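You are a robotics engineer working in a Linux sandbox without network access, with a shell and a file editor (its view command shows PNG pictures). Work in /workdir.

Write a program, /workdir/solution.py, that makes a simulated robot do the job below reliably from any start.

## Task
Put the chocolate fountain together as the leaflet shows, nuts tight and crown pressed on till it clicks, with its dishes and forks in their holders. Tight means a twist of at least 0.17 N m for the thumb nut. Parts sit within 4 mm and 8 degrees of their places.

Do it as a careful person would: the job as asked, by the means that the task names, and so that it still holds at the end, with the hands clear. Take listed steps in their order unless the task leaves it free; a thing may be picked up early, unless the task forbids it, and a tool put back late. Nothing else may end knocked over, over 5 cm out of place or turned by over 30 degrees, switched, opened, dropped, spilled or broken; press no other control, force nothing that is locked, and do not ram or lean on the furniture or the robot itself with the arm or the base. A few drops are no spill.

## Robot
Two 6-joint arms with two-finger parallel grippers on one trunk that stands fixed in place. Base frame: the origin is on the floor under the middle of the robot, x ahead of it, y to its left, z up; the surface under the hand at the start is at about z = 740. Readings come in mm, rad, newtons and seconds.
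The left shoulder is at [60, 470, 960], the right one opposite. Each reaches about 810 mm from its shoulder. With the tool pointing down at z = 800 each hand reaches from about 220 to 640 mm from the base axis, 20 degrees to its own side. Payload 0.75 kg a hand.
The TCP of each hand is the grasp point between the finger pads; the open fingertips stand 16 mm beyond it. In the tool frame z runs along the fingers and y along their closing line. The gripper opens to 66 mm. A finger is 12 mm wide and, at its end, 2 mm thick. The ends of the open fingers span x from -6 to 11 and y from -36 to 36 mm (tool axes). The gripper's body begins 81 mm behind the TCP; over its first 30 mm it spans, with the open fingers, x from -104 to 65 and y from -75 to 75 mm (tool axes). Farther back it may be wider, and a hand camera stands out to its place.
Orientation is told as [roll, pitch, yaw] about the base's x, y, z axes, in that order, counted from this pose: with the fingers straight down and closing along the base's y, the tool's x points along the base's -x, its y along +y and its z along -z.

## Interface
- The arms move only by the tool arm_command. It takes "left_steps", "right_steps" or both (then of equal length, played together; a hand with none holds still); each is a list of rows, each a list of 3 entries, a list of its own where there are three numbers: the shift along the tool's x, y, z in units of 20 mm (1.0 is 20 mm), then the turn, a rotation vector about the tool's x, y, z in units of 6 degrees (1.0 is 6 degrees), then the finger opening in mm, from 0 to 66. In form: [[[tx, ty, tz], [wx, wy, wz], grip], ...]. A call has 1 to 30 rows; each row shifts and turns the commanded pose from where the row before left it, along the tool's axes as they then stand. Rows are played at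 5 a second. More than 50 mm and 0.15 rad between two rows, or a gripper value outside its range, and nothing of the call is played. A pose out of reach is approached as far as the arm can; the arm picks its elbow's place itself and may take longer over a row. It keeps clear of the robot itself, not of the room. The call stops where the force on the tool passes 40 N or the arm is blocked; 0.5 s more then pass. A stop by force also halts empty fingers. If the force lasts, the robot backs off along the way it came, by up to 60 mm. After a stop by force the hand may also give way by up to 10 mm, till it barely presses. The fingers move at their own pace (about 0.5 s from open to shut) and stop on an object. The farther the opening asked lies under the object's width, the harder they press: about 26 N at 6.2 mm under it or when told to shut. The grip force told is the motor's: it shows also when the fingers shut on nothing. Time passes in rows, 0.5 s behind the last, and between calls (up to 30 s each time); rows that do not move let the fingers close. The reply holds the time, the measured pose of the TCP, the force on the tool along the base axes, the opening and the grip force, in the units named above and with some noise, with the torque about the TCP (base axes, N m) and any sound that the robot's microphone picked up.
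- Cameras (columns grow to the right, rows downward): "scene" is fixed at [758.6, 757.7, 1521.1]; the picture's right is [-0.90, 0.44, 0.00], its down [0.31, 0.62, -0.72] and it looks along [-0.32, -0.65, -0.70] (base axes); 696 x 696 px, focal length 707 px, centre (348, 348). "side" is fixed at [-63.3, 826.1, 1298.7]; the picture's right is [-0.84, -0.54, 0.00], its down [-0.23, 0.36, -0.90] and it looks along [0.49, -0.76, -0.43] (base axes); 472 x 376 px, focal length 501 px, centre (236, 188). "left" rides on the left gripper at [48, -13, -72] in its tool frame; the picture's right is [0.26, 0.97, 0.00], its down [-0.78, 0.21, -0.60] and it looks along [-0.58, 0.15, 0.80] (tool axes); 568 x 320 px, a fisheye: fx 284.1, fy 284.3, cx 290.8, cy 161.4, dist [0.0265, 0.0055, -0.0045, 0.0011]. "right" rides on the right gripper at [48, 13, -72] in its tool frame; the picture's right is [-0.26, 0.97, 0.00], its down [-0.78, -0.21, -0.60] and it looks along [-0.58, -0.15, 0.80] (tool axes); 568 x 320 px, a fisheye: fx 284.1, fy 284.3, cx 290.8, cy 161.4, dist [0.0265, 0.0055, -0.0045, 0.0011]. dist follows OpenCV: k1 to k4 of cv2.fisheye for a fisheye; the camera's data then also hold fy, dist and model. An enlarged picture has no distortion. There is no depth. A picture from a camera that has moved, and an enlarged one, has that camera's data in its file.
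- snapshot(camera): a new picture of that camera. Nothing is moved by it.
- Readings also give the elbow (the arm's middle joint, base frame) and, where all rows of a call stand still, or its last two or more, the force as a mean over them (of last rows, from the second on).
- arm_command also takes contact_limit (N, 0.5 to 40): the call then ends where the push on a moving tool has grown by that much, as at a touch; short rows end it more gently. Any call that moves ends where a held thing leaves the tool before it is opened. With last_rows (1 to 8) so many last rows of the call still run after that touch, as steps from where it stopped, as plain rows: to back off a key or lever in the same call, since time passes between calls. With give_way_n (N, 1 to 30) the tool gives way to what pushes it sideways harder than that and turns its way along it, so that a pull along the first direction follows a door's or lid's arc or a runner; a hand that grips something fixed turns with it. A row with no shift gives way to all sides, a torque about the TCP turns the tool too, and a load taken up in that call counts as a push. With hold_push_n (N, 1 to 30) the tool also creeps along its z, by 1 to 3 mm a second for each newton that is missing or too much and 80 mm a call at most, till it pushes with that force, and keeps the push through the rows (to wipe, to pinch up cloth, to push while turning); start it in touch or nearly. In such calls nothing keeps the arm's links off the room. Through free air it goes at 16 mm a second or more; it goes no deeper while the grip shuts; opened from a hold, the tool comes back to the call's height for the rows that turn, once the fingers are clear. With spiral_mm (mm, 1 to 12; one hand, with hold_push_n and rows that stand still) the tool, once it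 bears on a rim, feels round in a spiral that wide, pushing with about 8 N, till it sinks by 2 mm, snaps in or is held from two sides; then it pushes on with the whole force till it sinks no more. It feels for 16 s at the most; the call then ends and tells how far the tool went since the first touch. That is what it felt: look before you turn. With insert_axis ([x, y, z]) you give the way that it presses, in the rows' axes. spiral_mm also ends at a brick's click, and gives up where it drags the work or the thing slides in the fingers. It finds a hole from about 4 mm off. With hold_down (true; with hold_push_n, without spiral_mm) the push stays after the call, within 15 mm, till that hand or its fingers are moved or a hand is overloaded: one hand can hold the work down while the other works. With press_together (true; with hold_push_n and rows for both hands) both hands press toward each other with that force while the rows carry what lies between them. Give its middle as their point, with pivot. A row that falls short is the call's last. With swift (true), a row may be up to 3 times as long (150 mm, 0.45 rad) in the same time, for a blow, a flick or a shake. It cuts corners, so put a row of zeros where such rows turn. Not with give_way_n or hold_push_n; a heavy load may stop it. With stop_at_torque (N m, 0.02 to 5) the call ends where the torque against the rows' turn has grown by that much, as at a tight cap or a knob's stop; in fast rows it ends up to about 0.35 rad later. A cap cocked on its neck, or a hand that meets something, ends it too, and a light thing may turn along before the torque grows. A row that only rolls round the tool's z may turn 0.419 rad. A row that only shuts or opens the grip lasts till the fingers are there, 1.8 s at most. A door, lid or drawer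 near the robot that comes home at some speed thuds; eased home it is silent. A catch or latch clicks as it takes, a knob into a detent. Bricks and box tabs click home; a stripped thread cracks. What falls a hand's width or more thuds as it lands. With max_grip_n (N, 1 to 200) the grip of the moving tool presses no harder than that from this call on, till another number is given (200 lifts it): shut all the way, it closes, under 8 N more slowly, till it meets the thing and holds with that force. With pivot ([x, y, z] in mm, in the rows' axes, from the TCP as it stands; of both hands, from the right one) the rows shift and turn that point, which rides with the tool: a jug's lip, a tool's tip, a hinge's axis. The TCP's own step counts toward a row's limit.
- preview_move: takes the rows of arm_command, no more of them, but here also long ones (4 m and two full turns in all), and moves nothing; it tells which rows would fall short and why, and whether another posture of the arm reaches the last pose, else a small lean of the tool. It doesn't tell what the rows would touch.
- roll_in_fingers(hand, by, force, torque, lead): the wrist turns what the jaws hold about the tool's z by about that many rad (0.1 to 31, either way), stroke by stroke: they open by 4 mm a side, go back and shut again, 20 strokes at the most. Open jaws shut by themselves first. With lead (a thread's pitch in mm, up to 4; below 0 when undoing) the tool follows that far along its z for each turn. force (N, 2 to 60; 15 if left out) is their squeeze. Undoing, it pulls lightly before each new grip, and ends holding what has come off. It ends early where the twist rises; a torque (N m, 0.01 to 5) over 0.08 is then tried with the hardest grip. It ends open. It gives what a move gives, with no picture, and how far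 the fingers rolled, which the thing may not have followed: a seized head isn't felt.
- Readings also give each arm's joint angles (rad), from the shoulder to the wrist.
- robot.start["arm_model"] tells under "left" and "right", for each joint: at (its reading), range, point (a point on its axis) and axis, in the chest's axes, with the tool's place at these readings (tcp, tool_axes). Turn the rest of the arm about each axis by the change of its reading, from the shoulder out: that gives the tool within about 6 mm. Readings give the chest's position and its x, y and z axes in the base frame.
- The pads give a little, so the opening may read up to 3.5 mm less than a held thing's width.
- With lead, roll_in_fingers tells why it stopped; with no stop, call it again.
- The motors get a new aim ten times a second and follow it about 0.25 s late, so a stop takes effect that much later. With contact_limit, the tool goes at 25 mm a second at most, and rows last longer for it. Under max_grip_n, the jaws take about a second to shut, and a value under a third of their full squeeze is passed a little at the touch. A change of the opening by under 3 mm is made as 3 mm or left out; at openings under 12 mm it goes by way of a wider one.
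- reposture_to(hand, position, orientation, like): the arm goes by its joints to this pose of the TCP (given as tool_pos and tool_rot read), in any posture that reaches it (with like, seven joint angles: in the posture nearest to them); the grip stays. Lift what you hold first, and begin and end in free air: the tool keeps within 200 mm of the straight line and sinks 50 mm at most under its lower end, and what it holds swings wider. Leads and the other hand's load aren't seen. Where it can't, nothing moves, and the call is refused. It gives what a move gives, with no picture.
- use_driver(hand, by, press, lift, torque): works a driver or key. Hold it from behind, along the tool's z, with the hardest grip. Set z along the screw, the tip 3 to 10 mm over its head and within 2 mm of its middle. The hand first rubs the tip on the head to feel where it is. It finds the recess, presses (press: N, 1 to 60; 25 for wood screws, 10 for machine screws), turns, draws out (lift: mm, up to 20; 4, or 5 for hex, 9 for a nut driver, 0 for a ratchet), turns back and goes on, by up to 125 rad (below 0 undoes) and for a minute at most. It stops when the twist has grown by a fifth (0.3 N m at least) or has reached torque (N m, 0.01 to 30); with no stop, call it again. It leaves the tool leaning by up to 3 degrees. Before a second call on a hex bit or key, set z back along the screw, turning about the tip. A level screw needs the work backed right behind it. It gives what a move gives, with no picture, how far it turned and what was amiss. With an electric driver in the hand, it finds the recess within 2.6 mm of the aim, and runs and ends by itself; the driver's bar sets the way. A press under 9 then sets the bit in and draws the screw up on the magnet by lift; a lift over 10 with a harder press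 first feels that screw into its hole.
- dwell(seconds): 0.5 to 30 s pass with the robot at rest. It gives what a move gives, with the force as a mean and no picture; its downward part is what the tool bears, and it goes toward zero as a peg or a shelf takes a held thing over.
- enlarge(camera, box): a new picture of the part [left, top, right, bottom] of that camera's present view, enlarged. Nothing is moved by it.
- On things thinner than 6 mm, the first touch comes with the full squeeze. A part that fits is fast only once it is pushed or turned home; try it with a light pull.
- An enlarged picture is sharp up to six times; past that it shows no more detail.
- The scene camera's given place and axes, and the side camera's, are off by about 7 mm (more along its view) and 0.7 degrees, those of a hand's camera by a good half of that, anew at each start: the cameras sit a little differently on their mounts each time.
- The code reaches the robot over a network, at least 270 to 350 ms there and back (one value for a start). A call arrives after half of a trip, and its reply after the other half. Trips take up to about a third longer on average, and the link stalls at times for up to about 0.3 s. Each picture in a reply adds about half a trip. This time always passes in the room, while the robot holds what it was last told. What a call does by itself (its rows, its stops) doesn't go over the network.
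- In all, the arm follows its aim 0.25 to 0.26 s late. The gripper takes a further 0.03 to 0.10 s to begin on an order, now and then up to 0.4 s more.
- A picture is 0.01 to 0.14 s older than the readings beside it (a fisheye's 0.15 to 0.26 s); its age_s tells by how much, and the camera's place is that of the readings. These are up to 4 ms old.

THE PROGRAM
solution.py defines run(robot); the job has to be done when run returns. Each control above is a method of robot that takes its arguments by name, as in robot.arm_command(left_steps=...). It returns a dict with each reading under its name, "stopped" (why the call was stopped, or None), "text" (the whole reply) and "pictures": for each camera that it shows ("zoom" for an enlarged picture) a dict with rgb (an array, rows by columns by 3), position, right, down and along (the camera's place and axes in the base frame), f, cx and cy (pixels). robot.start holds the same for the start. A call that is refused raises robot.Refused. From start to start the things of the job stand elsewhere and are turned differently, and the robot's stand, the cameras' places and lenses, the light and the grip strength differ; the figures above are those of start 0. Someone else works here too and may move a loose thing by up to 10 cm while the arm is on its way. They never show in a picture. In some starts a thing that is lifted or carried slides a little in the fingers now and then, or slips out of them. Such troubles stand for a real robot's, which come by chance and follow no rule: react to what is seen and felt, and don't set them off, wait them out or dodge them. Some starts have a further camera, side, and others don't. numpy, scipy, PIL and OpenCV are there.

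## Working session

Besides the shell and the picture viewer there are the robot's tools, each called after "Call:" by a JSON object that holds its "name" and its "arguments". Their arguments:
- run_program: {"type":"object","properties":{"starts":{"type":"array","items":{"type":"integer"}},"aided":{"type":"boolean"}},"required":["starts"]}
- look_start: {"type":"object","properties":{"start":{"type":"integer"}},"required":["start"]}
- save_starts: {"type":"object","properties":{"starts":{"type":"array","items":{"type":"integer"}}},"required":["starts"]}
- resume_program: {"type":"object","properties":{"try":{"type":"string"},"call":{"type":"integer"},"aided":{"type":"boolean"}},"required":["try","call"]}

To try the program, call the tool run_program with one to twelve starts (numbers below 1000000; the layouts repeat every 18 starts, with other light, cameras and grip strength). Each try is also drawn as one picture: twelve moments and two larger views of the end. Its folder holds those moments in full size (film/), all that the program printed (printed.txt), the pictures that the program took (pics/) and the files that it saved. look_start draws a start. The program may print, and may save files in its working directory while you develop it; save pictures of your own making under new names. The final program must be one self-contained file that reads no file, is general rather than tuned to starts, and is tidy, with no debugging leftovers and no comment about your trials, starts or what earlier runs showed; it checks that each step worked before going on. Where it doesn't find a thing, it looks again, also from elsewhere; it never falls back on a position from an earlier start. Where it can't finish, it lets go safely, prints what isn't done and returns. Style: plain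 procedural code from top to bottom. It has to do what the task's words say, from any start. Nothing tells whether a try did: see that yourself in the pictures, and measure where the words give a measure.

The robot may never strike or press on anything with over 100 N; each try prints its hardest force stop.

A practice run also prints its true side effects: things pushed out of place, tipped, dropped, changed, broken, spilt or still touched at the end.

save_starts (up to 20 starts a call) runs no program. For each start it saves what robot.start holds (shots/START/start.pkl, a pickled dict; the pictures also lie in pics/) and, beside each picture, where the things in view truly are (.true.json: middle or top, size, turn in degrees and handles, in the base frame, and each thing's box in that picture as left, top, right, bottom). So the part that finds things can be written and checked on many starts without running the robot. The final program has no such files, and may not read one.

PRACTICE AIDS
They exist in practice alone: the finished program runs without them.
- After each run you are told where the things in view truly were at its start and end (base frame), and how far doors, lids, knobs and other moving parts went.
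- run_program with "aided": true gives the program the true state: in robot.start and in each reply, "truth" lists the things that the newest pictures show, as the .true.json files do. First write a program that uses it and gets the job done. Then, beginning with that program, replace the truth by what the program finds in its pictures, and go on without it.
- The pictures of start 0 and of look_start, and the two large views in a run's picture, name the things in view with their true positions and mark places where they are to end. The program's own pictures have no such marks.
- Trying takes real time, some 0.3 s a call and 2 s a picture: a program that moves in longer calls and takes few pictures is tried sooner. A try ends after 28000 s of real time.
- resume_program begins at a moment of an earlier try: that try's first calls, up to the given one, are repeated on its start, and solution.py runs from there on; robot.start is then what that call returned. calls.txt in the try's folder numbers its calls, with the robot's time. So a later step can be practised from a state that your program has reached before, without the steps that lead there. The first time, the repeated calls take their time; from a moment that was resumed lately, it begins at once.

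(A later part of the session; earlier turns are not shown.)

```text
OUBLE the bowl is not where it was
[110] BASE 0.76 1255 [0.01 0.04 0.  ] lean [-0. -0.] yaw -0.00
[118] above bowl left o14 0.92 n288 [ -9.54 380.98  -0.2 ] lean [-0.16  0.23] yaw 159.30
[118] PLAN bowl left direct 1.1 [ -9.54 380.98  -0.2 ] [ 0.  0. 70.]
[125] close bowl left o15 0.94 n161 [-10.07 382.08  -0.72] lean [-0.06  0.16] yaw 159.22
[128] close bowl left o16 0.94 n146 [-10.   381.99  -0.87] lean [-0.04  0.12] yaw 159.26
[137] miss [-0.22 -0.19 -0.33] width 1.8
[140] held bowl left o17 0.84 n138 [-18.9  382.81  43.85] lean [ 0.35 -1.2 ] yaw 155.92
[144] TROUBLE the left arm was stopped in row 6 (left hand): the held thing left the tool; the commanded pose is now the measured one
[150] held bowl left o18 0.21 n116 [ 45.98 420.1   37.47] lean [3.61 5.85] yaw 169.57
[150] held bowl left o19 0.23 n116 [ 45.45 420.59  38.83] lean [4.58 5.02] yaw 169.57
While clearing the left hand: the bowl is not seen in the left hand
[156] held bowl left o20 0.21 n118 [ 46.89 421.02  39.42] lean [4.98 4.43] yaw 169.53
[156] held bowl left o21 0.23 n107 [ 44.35 420.59  47.37] lean [9.3  5.45] yaw 169.02
While clearing the left hand: the bowl is not seen in the left hand
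[162] held bowl left o22 0.21 n118 [ 46.51 421.36  40.36] lean [5.41 4.17] yaw 169.36
[162] held bowl left o23 0.21 n115 [ 48.67 420.06  41.36] lean [0.76 7.65] yaw 170.03
While clearing the left hand: the bowl is not seen in the left hand
[162] BASE 0.76 1260 [-0.02 -0.04  0.  ] lean [-0. -0.] yaw 0.00
[169] above bowl left o24 0.20 n138 [-50.87 330.83 201.43] lean [-10.67  -1.5 ] yaw 146.10
[169] TROUBLE the bowl is not where it was
[178] held bowl left o25 0.17 n126 [ 21.35 385.77  38.68] lean [9.72 4.66] yaw 147.24
[178] held bowl left o26 0.16 n130 [ 24.57 385.99  37.33] lean [12.49  3.78] yaw 149.74
While clearing the left hand: the bowl is not seen in the left hand
[184] held bowl left o27 0.16 n127 [ 23.99 387.56  39.03] lean [10.34  4.6 ] yaw 148.53
[184] held bowl left o28 0.17 n142 [ 19.69 389.78  24.17] lean [15.77 -0.3 ] yaw 147.58
While clearing the left hand: the bowl is not seen in the left hand
[190] held bowl left o29 0.17 n126 [ 23.71 387.38  39.34] lean [10.37  4.64] yaw 148.43
[190] held bowl left o30 0.21 n143 [ 18.95 389.6   24.6 ] lean [16.37 -0.34] yaw 147.19
While clearing the left hand: the bowl is not seen in the left hand
[190] BASE 0.75 1255 [0.02 0.04 0.  ] lean [-0. -0.] yaw 0.00
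[190] TROUBLE there is no free way for the left arm
[190] CHECKPOINT trouble call 77
ENOUGH

start 85: the program ran to its end; ended at 1983 s after 1114 calls; force stops 0; side effects: none; picture: runs/037_start85/film.png
truly, at the start (base frame, mm): fountain bowl middle [541.0, 401.0, 770.0], turned -169.0 degrees; fountain tower middle [375.0, 370.0, 837.0], turned -90.0 degrees; fountain auger middle [660.0, -30.0, 845.0], turned -90.0 degrees; large fountain tier middle [579.0, -246.0, 769.0], turned -177.0 degrees; medium fountain tier middle [423.0, -418.0, 769.0], turned -126.0 degrees; small fountain tier middle [403.0, -239.0, 769.0], turned 33.0 degrees; sprinkle dish middle [368.0, 252.0, 770.0], turned -14.0 degrees; sprinkle dish middle [371.0, -70.0, 770.0], turned -131.0 degrees; dipping fork middle [659.0, 208.0, 831.0], turned -90.0 degrees; dipping fork middle [660.0, 150.0, 831.0], turned -90.0 degrees; dipping fork middle [659.0, 88.0, 831.0], turned -90.0 degrees; dipping fork middle [659.0, 28.0, 831.0], turned -90.0 degrees; thumb nut middle [280.0, -40.0, 752.0], turned 92.0 degrees; thumb nut middle [440.0, 262.0, 759.0], turned 171.0 degrees; fountain crown middle [305.0, 21.0, 775.0], turned -156.0 degrees; fountain base middle [515.0, 30.0, 798.0], turned -90.0 degrees
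truly, at the end (base frame, mm): fountain bowl middle [514.0, 29.0, 840.0], turned 91.0 degrees; fountain tower middle [514.0, 28.0, 910.0], turned -89.0 degrees; fountain auger middle [514.0, 29.0, 921.0], turned -105.0 degrees; large fountain tier middle [514.0, 29.0, 886.0], turned -162.0 degrees; medium fountain tier middle [514.0, 29.0, 922.0], turned 23.0 degrees; small fountain tier middle [514.0, 29.0, 958.0], turned -38.0 degrees; sprinkle dish middle [514.0, 180.0, 782.0], turned 106.0 degrees; sprinkle dish middle [515.0, -123.0, 782.0], turned -130.0 degrees; dipping fork middle [450.0, -96.0, 843.0], turned -141.0 degrees; dipping fork middle [580.0, -90.0, 843.0], turned -145.0 degrees; dipping fork middle [453.0, 152.0, 843.0], turned -48.0 degrees; dipping fork middle [576.0, 153.0, 843.0], turned -114.0 degrees; thumb nut middle [514.0, -27.0, 837.0], turned 46.0 degrees; thumb nut middle [513.0, 85.0, 837.0], turned 164.0 degrees; fountain crown middle [514.0, 28.0, 1008.0], turned 144.0 degrees
o335 0.81 n300 [-64.6  123.43  11.91] lean [ 2.86 -0.1 ] yaw 49.68
[1905] lean fork left o336 0.81 n300 [-64.6  123.43  11.91] lean [ 2.86 -0.1 ] yaw 49.68
[1905] lean fork side o337 0.81 n300 [-64.6  123.43  11.91] lean [ 2.86 -0.1 ] yaw 49.68
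[1905] MEASURED fork [-0.73 -0.05  0.03] [ 2.93 -0.17] True
[1905] CHECKPOINT 13p call 1064
[1918] CHECKPOINT 13 call 1067
[1918] BASE 0.80 669 [-0.01 -0.01 -0.  ] lean [-0. -0.] yaw -0.01
[1918] PLAN fork left direct 3.7 [146.49   0.75  -0.  ] [ 64. 124.  12.]
[1918] lean fork scene o341 0.88 n204 [147.41   1.51   0.22] lean [-2.21 -4.59] yaw -0.96
[1918] lean fork side o342 0.88 n204 [147.41   1.51   0.22] lean [-2.21 -4.59] yaw -0.96
[1929] close fork left o343 0.87 n82 [147.34   1.88   0.81] lean [-1.74 -5.37] yaw -2.81
[1932] close fork left o344 0.94 n73 [147.77   1.49   0.89] lean [-2.43 -4.5 ] yaw -1.15
[1938] miss [-0.22 -0.16 -2.42] width 10.5
[1941] held fork left o345 0.91 n70 [148.57   0.98  50.08] lean [-2.49 -4.75] yaw -1.34
[1941] swing fork scene o346 0.89 n39 [148.21  -0.58  49.93] lean [-2.55 -4.57] yaw -1.34
[1948] held fork left o347 0.90 n73 [ 65.59 126.46  65.6 ] lean [-0.11 -0.34] yaw -14.65
[1948] swing fork scene o348 0.96 n54 [ 66.21 125.67  65.92] lean [-0.23 -0.24] yaw -14.66
[1948] swing fork side o349 0.96 n54 [ 66.21 125.67  65.92] lean [-0.23 -0.24] yaw -14.66
[1948] measure fork scene o350 0.00 n0 [ 66.05 126.1   65.54] lean [-0.26 -0.17] yaw -14.66
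[1948] MEASURED fork [ 1.69  2.09 53.98] [-0.2  -0.27] True
[1954] swing fork scene o353 0.88 n55 [ 63.51 126.01  55.92] lean [ 0.27 -0.59] yaw -14.98
[1954] swing fork side o354 0.88 n55 [ 63.51 126.01  55.92] lean [ 0.27 -0.59] yaw -14.98
[1954] MEASURED fork [-0.09  1.62 45.13] [ 0.4  -0.63] True
[1961] peck aim [0. 0.] hover [ 0.62  0.29 44.16] got [-0.05 -0.03 33.92] [ 0.  -1.1 -1. ]
[1964] swing fork scene o358 0.84 n49 [ 64.   122.58  11.91] lean [-0.04  0.74] yaw -15.00
[1964] swing fork side o359 0.84 n49 [ 64.   122.58  11.91] lean [-0.04  0.74] yaw -15.00
[1964] MEASURED fork [ 0.06 -1.31  0.  ] [-0.05  0.68] True
[1972] lean fork scene o363 0.82 n282 [ 63.59 123.97  12.08] lean [-0.57  0.15] yaw -14.94
[1972] lean fork left o364 0.82 n282 [ 63.59 123.97  12.08] lean [-0.57  0.15] yaw -14.94
[1972] lean fork side o365 0.82 n282 [ 63.59 123.97  12.08] lean [-0.57  0.15] yaw -14.94
[1972] MEASURED fork [-0.41  0.2   0.08] [-0.5   0.22] True
[1972] CHECKPOINT 14p call 1112
[1982] CHECKPOINT 14 call 1114
The fountain is complete.

start 105: the program ran to its end; ended at 368 s after 132 calls; force stops 0; side effects: none; picture: runs/037_start105/film.png
truly, at the start (base frame, mm): fountain bowl middle [575.0, 388.0, 770.0], turned 35.0 degrees; fountain tower middle [351.0, 326.0, 837.0], turned -80.0 degrees; fountain auger middle [660.0, -30.0, 845.0], turned -90.0 degrees; large fountain tier middle [616.0, -306.0, 769.0], turned 2.0 degrees; medium fountain tier middle [465.0, -380.0, 769.0], turned -90.0 degrees; small fountain tier middle [330.0, -341.0, 769.0], turned -161.0 degrees; sprinkle dish middle [371.0, -40.0, 770.0], turned 150.0 degrees; sprinkle dish middle [465.0, -217.0, 770.0], turned 8.0 degrees; dipping fork middle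 [659.0, 208.0, 831.0], turned -90.0 degrees; dipping fork middle [661.0, 153.0, 831.0], turned -90.0 degrees; dipping fork middle [659.0, 88.0, 831.0], turned -90.0 degrees; dipping fork middle [659.0, 28.0, 831.0], turned -90.0 degrees; thumb nut middle [397.0, 176.0, 759.0], turned -49.0 degrees; thumb nut middle [284.0, 22.0, 752.0], turned 88.0 degrees; fountain crown middle [338.0, -246.0, 775.0], turned 130.0 degrees; fountain base middle [515.0, 30.0, 798.0], turned -90.0 degrees
truly, at the end (base frame, mm): fountain bowl middle [571.0, 219.0, 801.0], turned 51.0 degrees; fountain tower middle [351.0, 326.0, 837.0], turned -80.0 degrees; fountain auger middle [660.0, -30.0, 845.0], turned -90.0 degrees; large fountain tier middle [616.0, -306.0, 769.0], turned 2.0 degrees; medium fountain tier middle [465.0, -380.0, 769.0], turned -90.0 degrees; small fountain tier middle [330.0, -341.0, 769.0], turned -161.0 degrees; sprinkle dish middle [371.0, -40.0, 770.0], turned 150.0 degrees; sprinkle dish middle [465.0, -217.0, 770.0], turned 8.0 degrees; dipping fork middle [664.0, 207.0, 831.0], turned -80.0 degrees; dipping fork middle [661.0, 153.0, 831.0], turned -90.0 degrees; dipping fork middle [659.0, 88.0, 831.0], turned -90.0 degrees; dipping fork middle [659.0, 28.0, 831.0], turned -90.0 degrees; thumb nut middle [397.0, 176.0, 759.0], turned -49.0 degrees; thumb nut middle [284.0, 22.0, 752.0], turned 88.0 degrees; fountain crown middle [338.0, -246.0, 775.0], turned 130.0 degrees; fountain leaflet middle [837.0, -295.0, 873.0], turned -90.0 degrees
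419.17  51.58] lean [ 7.8  12.38] yaw 162.20
While clearing the left hand: the bowl is not seen in the left hand
[136] held bowl left o17 0.18 n73 [  2.45 420.49  48.22] lean [ 3.27 10.73] yaw 160.15
[136] held bowl left o18 0.20 n70 [  0.08 418.9   54.91] lean [ 6.12 11.83] yaw 158.80
While clearing the left hand: the bowl is not seen in the left hand
[142] held bowl left o19 0.17 n78 [  6.85 422.48  47.36] lean [ 4.85 11.62] yaw 163.08
[142] held bowl left o20 0.21 n75 [  5.39 421.44  49.58] lean [ 6.94 13.39] yaw 162.70
While clearing the left hand: the bowl is not seen in the left hand
[142] BASE 0.54 1294 [0.03 0.04 0.  ] lean [ 0. -0.] yaw -0.02
[148] above bowl left o21 0.20 n155 [-63.23 330.21 207.44] lean [ 5.37 -0.45] yaw -77.92
[148] TROUBLE the bowl is not where it was
[158] held bowl left o22 0.11 n160 [  0.86 420.38  29.91] lean [-6.56  1.26] yaw 122.26
[158] held bowl left o23 0.11 n162 [  6.81 418.17  32.72] lean [-22.28   5.98] yaw 119.56
While clearing the left hand: the bowl is not seen in the left hand
[164] held bowl left o24 0.13 n149 [  7.14 419.31  39.47] lean [-7.74  3.4 ] yaw 122.24
[164] held bowl left o25 0.12 n159 [  8.55 418.61  36.58] lean [-19.88   4.3 ] yaw 117.92
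While clearing the left hand: the bowl is not seen in the left hand
[171] held bowl left o26 0.14 n162 [  6.68 420.61  34.04] lean [-1.17 -0.2 ] yaw 124.64
[171] held bowl left o27 0.11 n162 [  8.33 418.02  33.95] lean [-20.61   4.5 ] yaw 118.10
While clearing the left hand: the bowl is not seen in the left hand
[171] BASE 0.54 1293 [ 0. -0.  0.] lean [ 0. -0.] yaw -0.00
[253] TROUBLE the bowl is not to be found
[275] held bowl left o28 0.11 n130 [-13.51 415.52  33.99] lean [0.54 0.95] yaw 132.11
[275] held bowl left o29 0.11 n139 [ -7.64 415.65  30.14] lean [-3.16  2.49] yaw 134.43
While clearing the left hand: the bowl is not seen in the left hand
[281] held bowl left o30 0.13 n114 [ -9.11 414.6   43.1 ] lean [3.19 8.3 ] yaw 134.81
[281] held bowl left o31 0.10 n137 [ -6.45 416.41  29.32] lean [-3.71  3.06] yaw 134.18
While clearing the left hand: the bowl is not seen in the left hand
[287] held bowl left o32 0.12 n130 [-11.02 415.17  33.37] lean [0.95 1.3 ] yaw 131.96
[287] held bowl left o33 0.10 n146 [ -0.95 416.26  29.44] lean [-0.48  3.53] yaw 137.74
While clearing the left hand: the bowl is not seen in the left hand
[287] BASE 0.54 1294 [-0. -0.  0.] lean [ 0. -0.] yaw 0.00
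[368] TROUBLE the bowl is not to be found
[368] CHECKPOINT trouble call 132
ENOUGH

start 24: the program crashed; ended at 173 s after 70 calls; force stops 0; side effects: none; picture: runs/037_start24/film.png
truly, at the start (base frame, mm): fountain bowl middle [617.0, 356.0, 770.0], turned 12.0 degrees; fountain tower middle [422.0, 369.0, 837.0], turned 116.0 degrees; fountain auger middle [660.0, -30.0, 845.0], turned -90.0 degrees; large fountain tier middle [595.0, -280.0, 769.0], turned -90.0 degrees; medium fountain tier middle [433.0, -364.0, 769.0], turned -19.0 degrees; small fountain tier middle [439.0, -231.0, 769.0], turned 73.0 degrees; sprinkle dish middle [368.0, -37.0, 770.0], turned -18.0 degrees; sprinkle dish middle [386.0, 121.0, 770.0], turned 172.0 degrees; dipping fork middle [659.0, 208.0, 831.0], turned -90.0 degrees; dipping fork middle [661.0, 153.0, 831.0], turned -90.0 degrees; dipping fork middle [659.0, 88.0, 831.0], turned -90.0 degrees; dipping fork middle [659.0, 28.0, 831.0], turned -90.0 degrees; thumb nut middle [290.0, 123.0, 753.0], turned -14.0 degrees; thumb nut middle [305.0, 385.0, 759.0], turned 42.0 degrees; fountain crown middle [339.0, 207.0, 775.0], turned -133.0 degrees; fountain base middle [515.0, 30.0, 798.0], turned -90.0 degrees
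truly, at the end (base frame, mm): fountain bowl middle [665.0, 410.0, 770.0], turned 13.0 degrees; fountain tower middle [422.0, 369.0, 837.0], turned 116.0 degrees; fountain auger middle [660.0, -30.0, 845.0], turned -90.0 degrees; large fountain tier middle [595.0, -280.0, 769.0], turned -90.0 degrees; medium fountain tier middle [433.0, -364.0, 769.0], turned -19.0 degrees; small fountain tier middle [439.0, -231.0, 769.0], turned 73.0 degrees; sprinkle dish middle [368.0, -37.0, 770.0], turned -18.0 degrees; sprinkle dish middle [386.0, 121.0, 770.0], turned 172.0 degrees; dipping fork middle [659.0, 208.0, 831.0], turned -90.0 degrees; dipping fork middle [661.0, 153.0, 831.0], turned -90.0 degrees; dipping fork middle [659.0, 88.0, 831.0], turned -90.0 degrees; dipping fork middle [659.0, 28.0, 831.0], turned -90.0 degrees; thumb nut middle [290.0, 123.0, 753.0], turned -14.0 degrees; thumb nut middle [305.0, 385.0, 759.0], turned 42.0 degrees; fountain crown middle [339.0, 207.0, 775.0], turned -133.0 degrees; fountain base middle [515.0, 30.0, 798.0], turned -90.0 degrees
  0.   -0.  ] lean [0. 0.] yaw -0.01
[173] above bowl left o33 0.78 n282 [151.2  379.4   -0.15] lean [-0.12  0.19] yaw 102.59
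[173] PLAN bowl left direct 1.8 [151.2  379.4   -0.15] [ 0.  0. 70.]
[173] TROUBLE there is no free way for the left arm
Traceback (most recent call last):
  File "solution.py", line 1961, in assemble
    work_on(step)
    ~~~~~~~^^^^^^
  File "solution.py", line 1913, in work_on
    put_in_place(step)
    ~~~~~~~~~~~~^^^^^^
  File "solution.py", line 1892, in put_in_place
    take(hand, thing, grasp)
    ~~~~^^^^^^^^^^^^^^^^^^^^
  File "solution.py", line 1578, in take
    travel(hand, angles_for(hand, backed(thing["pose"] @ grasp, STAND_OFF)), spec["opening"])
    ~~~~~~^^^^^^^^^^^^^^^^^^^^^^^^^^^^^^^^^^^^^^^^^^^^^^^^^^^^^^^^^^^^^^^^^^^^^^^^^^^^^^^^^^^
  File "solution.py", line 902, in travel
    raise Trouble("there is no free way for the %s arm" % hand)
<run_path>.Trouble: there is no free way for the left arm

During handling of the above exception, another exception occurred:

Traceback (most recent call last):
  File "solution.py", line 2053, in run
    try: main(Counting(robot))
         ~~~~^^^^^^^^^^^^^^^^^
  File "solution.py", line 2088, in main
    job(robot)
    ~~~^^^^^^^
  File "solution.py", line 1975, in run
    assemble()
    ~~~~~~~~^^
  File "solution.py", line 1966, in assemble
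    clear_hands()
    ~~~~~~~~~~~^^
  File "solution.py", line 1950, in clear_hands
    free_hand(hand)
    ~~~~~~~~~^^^^^^
  File "solution.py", line 1939, in free_hand
    set_down(hand, spots[int(np.argmin(costs))])
                             ~~~~~~~~~^^^^^^^
ValueError: attempt to get argmin of an empty sequence

start 46: the program ran to its end; ended at 1925 s after 954 calls; force stops 0; side effects: cf dish on the floor; picture: runs/037_start46/film.png
truly, at the start (base frame, mm): fountain bowl middle [580.0, 385.0, 770.0], turned -179.0 degrees; fountain tower middle [386.0, 402.0, 837.0], turned -117.0 degrees; fountain auger middle [660.0, -30.0, 845.0], turned -90.0 degrees; large fountain tier middle [595.0, -280.0, 769.0], turned -90.0 degrees; medium fountain tier middle [518.0, -429.0, 769.0], turned -58.0 degrees; small fountain tier middle [345.0, -275.0, 769.0], turned -146.0 degrees; sprinkle dish middle [334.0, -40.0, 770.0], turned 18.0 degrees; sprinkle dish middle [477.0, -271.0, 770.0], turned -109.0 degrees; dipping fork middle [659.0, 208.0, 831.0], turned -90.0 degrees; dipping fork middle [661.0, 153.0, 831.0], turned -90.0 degrees; dipping fork middle [659.0, 88.0, 831.0], turned -90.0 degrees; dipping fork middle [659.0, 28.0, 831.0], turned -90.0 degrees; thumb nut middle [291.0, 98.0, 753.0], turned 80.0 degrees; thumb nut middle [410.0, 283.0, 759.0], turned 159.0 degrees; fountain crown middle [382.0, 223.0, 775.0], turned -83.0 degrees; fountain base middle [515.0, 30.0, 798.0], turned -90.0 degrees
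truly, at the end (base frame, mm): fountain bowl middle [515.0, 30.0, 840.0], turned 91.0 degrees; fountain tower middle [515.0, 30.0, 910.0], turned -89.0 degrees; fountain auger middle [515.0, 31.0, 921.0], turned -109.0 degrees; large fountain tier middle [515.0, 31.0, 886.0], turned -75.0 degrees; medium fountain tier middle [516.0, 30.0, 922.0], turned 32.0 degrees; small fountain tier middle [515.0, 31.0, 958.0], turned -40.0 degrees; sprinkle dish middle [201.0, -231.0, 26.0], turned -142.0 degrees; sprinkle dish middle [515.0, 181.0, 782.0], turned -104.0 degrees; dipping fork middle [658.0, 204.0, 831.0], turned -97.0 degrees; dipping fork middle [663.0, 154.0, 831.0], turned -97.0 degrees; dipping fork middle [658.0, 84.0, 831.0], turned -97.0 degrees; dipping fork middle [658.0, 24.0, 831.0], turned -97.0 degrees; thumb nut middle [515.0, -26.0, 837.0], turned -57.0 degrees; thumb nut middle [515.0, 86.0, 837.0], turned 163.0 degrees; fountain crown middle [515.0, 30.0, 1008.0], turned -156.0 degrees; fountain leaflet middle [836.0, -212.0, 873.0], turned -99.0 degrees
 right o214 0.94 n249 [ -39.92 -300.56   -0.76] lean [-0.13 -0.07] yaw -0.49
[1651] miss [ 0.3   0.44 -0.42] width 49.8
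[1655] held dish right o215 0.73 n244 [ -39.02 -300.9    52.61] lean [-0.66 -0.19] yaw -0.43
[1662] held dish right o216 0.83 n243 [-158.91  -60.92   27.21] lean [0.12 0.03] yaw 29.37
[1665] held dish right o217 0.78 n248 [-159.37  -60.26   39.73] lean [-0.26 -0.16] yaw 29.47
[1675] PLAN dish left direct 3.1 [-159.44  -59.59    0.  ] [  0. 152.  12.]
[1697] close dish left o218 0.86 n266 [-160.27  -59.95   -0.22] lean [-0.07  0.09] yaw 29.39
[1700] close dish left o219 0.87 n277 [-160.47  -59.95   -0.19] lean [-0.03  0.03] yaw 29.39
[1707] miss [-0.    0.74 -1.51] width 49.8
[1710] held dish left o220 0.78 n271 [-160.34  -60.99   53.04] lean [-0.12  0.47] yaw 29.56
[1719] held dish left o221 0.79 n270 [ -0.66 152.83  32.84] lean [0.52 0.61] yaw -0.16
[1722] held dish left o222 0.78 n272 [  1.66 152.37  44.69] lean [-0.4   0.15] yaw -0.05
[1722] MEASURED dish [ 2.61 -0.3  33.02] [-0.36  0.14] True
[1727] measure dish scene o226 0.36 n217 [ -1.38 154.46  23.21] lean [ 1.69 -2.5 ] yaw -0.17
[1727] measure dish left o227 0.42 n245 [ -2.44 155.07  23.89] lean [ 1.89 -1.77] yaw -0.18
[1727] measure dish side o228 0.48 n77 [  0.09 153.84  24.  ] lean [-0.83 -1.31] yaw -0.22
[1727] MEASURED dish [-0.1   1.58 12.42] [-0.34 -0.65] True
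[1735] peck aim [0. 0.] hover [-0.09  0.41 10.45] got [ 1.32 -1.24  4.7 ] [ 0.8 -0.6  2.4]
[1737] measure dish scene o229 0.39 n191 [  0.96 151.27  14.42] lean [ 0.4 -2.1] yaw -0.05
[1737] measure dish left o230 0.44 n244 [  0.48 151.    14.43] lean [ 1.4 -0.7] yaw -0.05
[1737] MEASURED dish [ 1.16 -0.41  3.32] [0.38 0.26] True
[1741] measure dish scene o232 0.41 n191 [  0.36 151.34  14.62] lean [ 0.35 -0.1 ] yaw 0.02
[1741] measure dish left o233 0.53 n245 [ -0.09 151.46  12.66] lean [ 2.48 -2.19] yaw 0.07
[1741] MEASURED dish [ 0.33 -0.76  0.97] [ 0.82 -1.75] True
[1748] measure dish scene o235 0.50 n247 [  0.47 151.65  12.33] lean [ 0.88 -2.32] yaw 0.32
[1748] measure dish left o236 0.50 n252 [ -1.16 152.48  12.71] lean [ 3.05 -3.41] yaw 0.42
[1748] MEASURED dish [-0.02 -0.29  0.21] [ 1.45 -1.52] True
[1748] CHECKPOINT 09p call 890
[1757] CHECKPOINT 09 call 892
[1757] BASE 0.76 481 [ 0.18 -0.12  0.  ] lean [ 0. -0.] yaw -0.03
[1836] TROUBLE the dish is not to be found
[1845] BASE 0.76 484 [0.   0.01 0.  ] lean [ 0. -0.] yaw -0.00
[1924] TROUBLE the dish is not to be found
[1924] CHECKPOINT trouble call 954
ENOUGH

start 20: the program ran to its end; ended at 1980 s after 1127 calls; force stops 0; side effects: none; picture: runs/037_start20/film.png
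truly, at the start (base frame, mm): fountain bowl middle [595.0, 357.0, 770.0], turned 102.0 degrees; fountain tower middle [357.0, 308.0, 837.0], turned 103.0 degrees; fountain auger middle [660.0, -30.0, 845.0], turned -90.0 degrees; large fountain tier middle [595.0, -280.0, 769.0], turned -90.0 degrees; medium fountain tier middle [401.0, -383.0, 769.0], turned 45.0 degrees; small fountain tier middle [388.0, -219.0, 769.0], turned 101.0 degrees; sprinkle dish middle [364.0, -12.0, 770.0], turned -175.0 degrees; sprinkle dish middle [380.0, -100.0, 770.0], turned 77.0 degrees; dipping fork middle [659.0, 208.0, 831.0], turned -90.0 degrees; dipping fork middle [661.0, 153.0, 831.0], turned -90.0 degrees; dipping fork middle [659.0, 88.0, 831.0], turned -90.0 degrees; dipping fork middle [659.0, 28.0, 831.0], turned -90.0 degrees; thumb nut middle [442.0, 292.0, 759.0], turned -80.0 degrees; thumb nut middle [450.0, 363.0, 759.0], turned 79.0 degrees; fountain crown middle [316.0, 68.0, 775.0], turned -98.0 degrees; fountain base middle [515.0, 30.0, 798.0], turned -90.0 degrees
truly, at the end (base frame, mm): fountain bowl middle [515.0, 29.0, 840.0], turned 91.0 degrees; fountain tower middle [515.0, 30.0, 910.0], turned 90.0 degrees; fountain auger middle [516.0, 31.0, 921.0], turned -86.0 degrees; large fountain tier middle [516.0, 30.0, 886.0], turned -75.0 degrees; medium fountain tier middle [516.0, 30.0, 922.0], turned -30.0 degrees; small fountain tier middle [516.0, 30.0, 958.0], turned 13.0 degrees; sprinkle dish middle [516.0, 181.0, 782.0], turned 140.0 degrees; sprinkle dish middle [516.0, -123.0, 782.0], turned 121.0 degrees; dipping fork middle [453.0, -98.0, 843.0], turned -138.0 degrees; dipping fork middle [577.0, -98.0, 843.0], turned -153.0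 degrees; dipping fork middle [450.0, 152.0, 843.0], turned -154.0 degrees; dipping fork middle [575.0, 153.0, 843.0], turned -111.0 degrees; thumb nut middle [515.0, -27.0, 837.0], turned -26.0 degrees; thumb nut middle [515.0, 85.0, 837.0], turned 88.0 degrees; fountain crown middle [515.0, 30.0, 1008.0], turned 7.0 degrees
04] lean fork scene o351 0.83 n308 [-64.78 123.75  11.41] lean [ 0.61 -0.39] yaw -54.66
[1904] lean fork left o352 0.83 n308 [-64.78 123.75  11.41] lean [ 0.61 -0.39] yaw -54.66
[1904] lean fork side o353 0.83 n308 [-64.78 123.75  11.41] lean [ 0.61 -0.39] yaw -54.66
[1904] MEASURED fork [-0.71 -0.34 -0.08] [ 0.56 -0.29] True
[1904] CHECKPOINT 13p call 1078
[1914] CHECKPOINT 13 call 1080
[1914] BASE 0.76 687 [-0.01 -0.    0.  ] lean [-0. -0.] yaw -0.01
[1914] PLAN fork left direct 3.9 [144.83   1.12  -0.  ] [ 64. 124.  12.]
[1914] lean fork scene o357 0.90 n210 [146.17   2.14   0.23] lean [-2.08 -4.57] yaw -1.04
[1914] lean fork side o358 0.90 n210 [146.17   2.14   0.23] lean [-2.08 -4.57] yaw -1.04
[1926] close fork left o359 0.85 n85 [146.03   1.71   0.22] lean [-2.2  -4.51] yaw 0.01
[1929] close fork left o360 0.95 n74 [145.1    2.07   0.4 ] lean [-1.47 -5.17] yaw -2.60
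[1936] miss [-0.46 -0.15  3.83] width 10.8
[1939] held fork left o361 0.96 n69 [144.91   2.91  52.78] lean [-1.45 -4.76] yaw -2.35
[1939] swing fork side o362 0.95 n59 [145.27   2.32  52.65] lean [-1.58 -4.54] yaw -2.37
[1946] held fork left o363 0.93 n67 [ 65.   125.01  67.42] lean [-0.23 -0.07] yaw -14.88
[1946] swing fork scene o364 0.79 n93 [ 65.78 125.47  67.18] lean [-0.33  0.07] yaw -14.89
[1946] swing fork side o365 0.79 n93 [ 65.78 125.47  67.18] lean [-0.33  0.07] yaw -14.89
[1946]   scene fails left 0.0 0
[1946] MEASURED fork [ 1.81  1.52 56.69] [-0.49  0.07] True
[1952] swing fork scene o369 0.84 n92 [ 64.1  124.63  56.  ] lean [0.07 0.03] yaw -14.74
[1952] swing fork side o370 0.84 n92 [ 64.1  124.63  56.  ] lean [0.07 0.03] yaw -14.74
[1952]   scene fails left 0.36353124873107534 20
[1952] MEASURED fork [ 0.13  0.57 44.42] [ 0.07 -0.01] True
[1958] peck aim [0. 0.] hover [ 0.13  0.57 44.42] got [ 0.26 -0.13 33.14] [-4.1  0.4 -0.5]
[1962] swing fork scene o374 0.87 n69 [ 64.31 125.    11.73] lean [-0.1  -0.43] yaw -15.11
[1962] swing fork side o375 0.87 n69 [ 64.31 125.    11.73] lean [-0.1  -0.43] yaw -15.11
[1962] MEASURED fork [0.23 0.96 0.22] [-0.08 -0.38] True
[1969] lean fork scene o379 0.78 n275 [ 65.36 124.11  11.84] lean [-4.14  0.11] yaw -15.26
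[1969] lean fork left o380 0.78 n275 [ 65.36 124.11  11.84] lean [-4.14  0.11] yaw -15.26
[1969] lean fork side o381 0.78 n275 [ 65.36 124.11  11.84] lean [-4.14  0.11] yaw -15.26
[1969] MEASURED fork [1.01 0.15 0.1 ] [-3.91  0.03] True
[1969] CHECKPOINT 14p call 1125
[1980] CHECKPOINT 14 call 1127
The fountain is complete.

start 39: the program ran to its end; ended at 1256 s after 662 calls; force stops 1, the hardest at 40 N; side effects: cf auger is still touched; picture: runs/037_start39/film.png
truly, at the start (base frame, mm): fountain bowl middle [576.0, 366.0, 770.0], turned -54.0 degrees; fountain tower middle [375.0, 370.0, 837.0], turned -90.0 degrees; fountain auger middle [660.0, -30.0, 845.0], turned -90.0 degrees; large fountain tier middle [595.0, -280.0, 769.0], turned -90.0 degrees; medium fountain tier middle [439.0, -399.0, 769.0], turned 95.0 degrees; small fountain tier middle [333.0, -230.0, 769.0], turned -116.0 degrees; sprinkle dish middle [329.0, -20.0, 770.0], turned 61.0 degrees; sprinkle dish middle [438.0, -261.0, 770.0], turned 157.0 degrees; dipping fork middle [659.0, 208.0, 831.0], turned -90.0 degrees; dipping fork middle [660.0, 150.0, 831.0], turned -90.0 degrees; dipping fork middle [659.0, 88.0, 831.0], turned -90.0 degrees; dipping fork middle [659.0, 28.0, 831.0], turned -90.0 degrees; thumb nut middle [330.0, 251.0, 759.0], turned -36.0 degrees; thumb nut middle [395.0, 148.0, 759.0], turned -136.0 degrees; fountain crown middle [315.0, 62.0, 775.0], turned 47.0 degrees; fountain base middle [515.0, 30.0, 798.0], turned -90.0 degrees
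truly, at the end (base frame, mm): fountain bowl middle [515.0, 28.0, 840.0], turned -89.0 degrees; fountain tower middle [515.0, 28.0, 910.0], turned -89.0 degrees; fountain auger middle [658.0, -30.0, 895.0], turned -90.0 degrees; large fountain tier middle [595.0, -281.0, 769.0], turned -90.0 degrees; medium fountain tier middle [439.0, -400.0, 769.0], turned 95.0 degrees; small fountain tier middle [333.0, -231.0, 769.0], turned -116.0 degrees; sprinkle dish middle [329.0, -21.0, 770.0], turned 61.0 degrees; sprinkle dish middle [438.0, -262.0, 770.0], turned 156.0 degrees; dipping fork middle [658.0, 204.0, 831.0], turned -97.0 degrees; dipping fork middle [660.0, 149.0, 831.0], turned -90.0 degrees; dipping fork middle [658.0, 84.0, 831.0], turned -97.0 degrees; dipping fork middle [658.0, 24.0, 831.0], turned -97.0 degrees; thumb nut middle [515.0, 83.0, 837.0], turned -156.0 degrees; thumb nut middle [515.0, -29.0, 837.0], turned 124.0 degrees; fountain crown middle [315.0, 61.0, 775.0], turned 47.0 degrees; fountain base middle [515.0, 27.0, 798.0], turned -90.0 degrees
.8 [145.27 -58.42  -0.61] [ 0.    0.83 75.46]
[1207] lean auger scene o131 0.61 n567 [145.56 -57.47  -0.86] lean [-0.2  -0.52] yaw -62.52
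[1207] lean auger side o132 0.61 n567 [145.56 -57.47  -0.86] lean [-0.2  -0.52] yaw -62.52
   TEXT ['stops so far: 1, the hardest at 40 N'] ['stops so far']
   TEXT ['stops so far: 1, the hardest at 40 N'] ['stops so far']
[1222] close auger right o133 0.53 n212 [146.07 -57.94  -1.42] lean [-1.18 -0.3 ] yaw -59.35
   TEXT ['stops so far: 1, the hardest at 40 N'] ['stops so far']
[1226] close auger right o134 0.62 n245 [145.76 -57.98  -1.86] lean [-0.55 -0.21] yaw -55.26
   TEXT ['stops so far: 1, the hardest at 40 N'] ['stops so far']
   TEXT ['stops so far: 1, the hardest at 40 N'] ['stops so far']
   TEXT ['stops so far: 1, the hardest at 40 N'] ['stops so far']
   TEXT ['stops so far: 1, the hardest at 40 N'] ['stops so far']
   TEXT ['stops so far: 1, the hardest at 40 N'] ['stops so far']
[1236] miss [-0.08  0.01 -1.62] width 11.5
   TEXT ['stops so far: 1, the hardest at 40 N'] ['stops so far']
[1239] held auger right o135 0.65 n213 [143.34 -55.89  49.03] lean [-0.28 -0.67] yaw -55.06
[1239] held auger right o136 0.65 n217 [143.45 -55.8   49.03] lean [-0.32 -0.7 ] yaw -55.04
[1239] TROUBLE there is no free way for the right arm
While clearing the right hand: there is no free way for the right arm
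While clearing the right hand: there is no free way for the right arm
While clearing the right hand: there is no free way for the right arm
[1239] BASE 0.80 745 [ 0.01 -0.01  0.  ] lean [0. 0.] yaw 0.01
[1239] PLAN auger right direct 4.9 [143.32 -55.89  49.03] [ 0.    0.83 75.46]
[1239] lean auger scene o137 0.66 n712 [142.77 -57.69  48.63] lean [ 0.11 -0.36] yaw -6.58
[1239] lean auger side o138 0.66 n712 [142.77 -57.69  48.63] lean [ 0.11 -0.36] yaw -6.58
[1239] TROUBLE there is no free way for the right arm
While clearing the right hand: there is no free way for the right arm
While clearing the right hand: there is no free way for the right arm
While clearing the right hand: there is no free way for the right arm
[1239] BASE 0.80 745 [0.01 0.01 0.  ] lean [0. 0.] yaw -0.00
[1239] PLAN auger right direct 5.8 [142.77 -57.69  48.63] [ 0.    0.83 75.46]
[1239] lean auger scene o139 0.51 n724 [142.42 -57.58  48.23] lean [0.37 0.35] yaw -74.60
[1239] lean auger side o140 0.51 n724 [142.42 -57.58  48.23] lean [0.37 0.35] yaw -74.60
[1239] TROUBLE there is no free way for the right arm
[1239] CHECKPOINT trouble call 662
ENOUGH

start 58: the program ran to its end; ended at 1979 s after 1037 calls; force stops 0; side effects: none; picture: runs/037_start58/film.png
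truly, at the start (base frame, mm): fountain bowl middle [605.0, 399.0, 770.0], turned 40.0 degrees; fountain tower middle [402.0, 334.0, 837.0], turned -84.0 degrees; fountain auger middle [660.0, -30.0, 845.0], turned -90.0 degrees; large fountain tier middle [595.0, -280.0, 769.0], turned -90.0 degrees; medium fountain tier middle [375.0, -382.0, 769.0], turned 58.0 degrees; small fountain tier middle [377.0, -232.0, 769.0], turned -156.0 degrees; sprinkle dish middle [350.0, -40.0, 770.0], turned -90.0 degrees; sprinkle dish middle [338.0, 33.0, 770.0], turned -7.0 degrees; dipping fork middle [659.0, 208.0, 831.0], turned -90.0 degrees; dipping fork middle [660.0, 150.0, 831.0], turned -90.0 degrees; dipping fork middle [659.0, 88.0, 831.0], turned -90.0 degrees; dipping fork middle [659.0, 28.0, 831.0], turned -90.0 degrees; thumb nut middle [368.0, 118.0, 759.0], turned 104.0 degrees; thumb nut middle [315.0, 350.0, 759.0], turned -24.0 degrees; fountain crown middle [309.0, 154.0, 775.0], turned -148.0 degrees; fountain base middle [515.0, 30.0, 798.0], turned -90.0 degrees
truly, at the end (base frame, mm): fountain bowl middle [504.0, 37.0, 840.0], turned 95.0 degrees; fountain tower middle [504.0, 37.0, 910.0], turned -85.0 degrees; fountain auger middle [502.0, 37.0, 921.0], turned -142.0 degrees; large fountain tier middle [503.0, 36.0, 886.0], turned -56.0 degrees; medium fountain tier middle [504.0, 37.0, 922.0], turned 18.0 degrees; small fountain tier middle [504.0, 37.0, 958.0], turned 133.0 degrees; sprinkle dish middle [514.0, -115.0, 782.0], turned -87.0 degrees; sprinkle dish middle [495.0, 187.0, 782.0], turned -4.0 degrees; dipping fork middle [657.0, 204.0, 831.0], turned -97.0 degrees; dipping fork middle [413.0, -67.0, 765.0], turned -95.0 degrees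; dipping fork middle [657.0, 84.0, 831.0], turned -97.0 degrees; dipping fork middle [657.0, 24.0, 831.0], turned -97.0 degrees; thumb nut middle [507.0, -20.0, 837.0], turned 148.0 degrees; thumb nut middle [500.0, 92.0, 837.0], turned -10.0 degrees; fountain crown middle [504.0, 37.0, 1008.0], turned -83.0 degrees; fountain base middle [504.0, 36.0, 798.0], turned -86.0 degrees
0.14 n44 [ -62.63 -122.17   59.25] lean [-0.16 -1.25] yaw -25.21
[1880] MEASURED fork [ 1.74  2.87 45.03] [-0.21 -1.2 ] True
[1887] swing fork scene o289 0.28 n126 [ -48.72 -129.49   58.47] lean [-5.48  3.05] yaw -25.07
[1887] swing fork side o290 0.28 n126 [ -48.72 -129.49   58.47] lean [-5.48  3.05] yaw -25.07
[1887] measure fork scene o291 0.12 n75 [ -62.55 -125.07   58.24] lean [ 0.09 -0.13] yaw -24.97
[1887]   scene fails left 0.0 0
[1887] measure fork side o293 0.11 n42 [ -63.86 -124.81   58.92] lean [-0.13 -0.12] yaw -24.97
[1887] MEASURED fork [ 0.5  -0.41 46.01] [-0.05 -0.07] True
[1893] peck aim [0. 0.] hover [ 0.5  -0.41 46.01] got [ 0.92 -0.61 33.6 ] [ 2.6 -5.3 -0.7]
[1896] swing fork scene o294 0.29 n82 [ -42.62 -135.43   14.65] lean [-7.95  4.93] yaw -24.99
[1896] swing fork side o295 0.29 n82 [ -42.62 -135.43   14.65] lean [-7.95  4.93] yaw -24.99
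[1896] measure fork scene o296 0.16 n40 [ -64.01 -127.25   13.  ] lean [-0.07  0.29] yaw -24.94
[1896] measure fork side o298 0.07 n41 [ -63.78 -127.26   14.04] lean [-0.1   0.39] yaw -24.94
[1896] MEASURED fork [-0.31 -2.4   0.94] [-0.3   0.37] True
[1904] PLAN fork right direct 1.1 [ -64.31 -126.4    12.94] [  64. -124.   12.]
[1920] lean fork scene o299 0.11 n71 [ -67.5  -128.99   13.42] lean [9.47 7.81] yaw -27.73
[1920] lean fork side o300 0.11 n71 [ -67.5  -128.99   13.42] lean [9.47 7.81] yaw -27.73
[1927] close fork right o301 0.22 n95 [ -62.66 -126.14   13.06] lean [-5.98  0.04] yaw -25.63
[1927] TROUBLE the fork is not where it was
[1934] BASE 0.76 677 [-0.03  0.   -0.  ] lean [-0.  0.] yaw -0.00
[1934] PLAN fork right direct 1.1 [ -64.27 -126.4    12.94] [  64. -124.   12.]
[1934] lean fork scene o302 0.12 n68 [ -67.15 -128.91   13.4 ] lean [9.14 8.29] yaw -26.58
[1934] lean fork side o303 0.12 n68 [ -67.15 -128.91   13.4 ] lean [9.14 8.29] yaw -26.58
[1952] close fork right o304 0.23 n101 [ -62.51 -126.13   13.06] lean [-6.05  0.01] yaw -25.61
[1952] TROUBLE the fork is not where it was
[1959] BASE 0.76 677 [-0.01 -0.   -0.  ] lean [-0.  0.] yaw -0.00
[1959] PLAN fork right direct 1.1 [ -64.26 -126.41   12.94] [  64. -124.   12.]
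[1959] lean fork scene o305 0.11 n71 [ -67.61 -129.08   13.45] lean [9.55 7.82] yaw -27.81
[1959] lean fork side o306 0.11 n71 [ -67.61 -129.08   13.45] lean [9.55 7.82] yaw -27.81
[1978] close fork right o307 0.21 n102 [ -62.75 -126.63   13.1 ] lean [-4.61  1.66] yaw -25.64
[1978] TROUBLE the fork is not where it was
[1978] CHECKPOINT trouble call 1037
ENOUGH

start 77: the program ran to its end; ended at 2237 s after 1158 calls; force stops 0; side effects: none; picture: runs/037_start77/film.png
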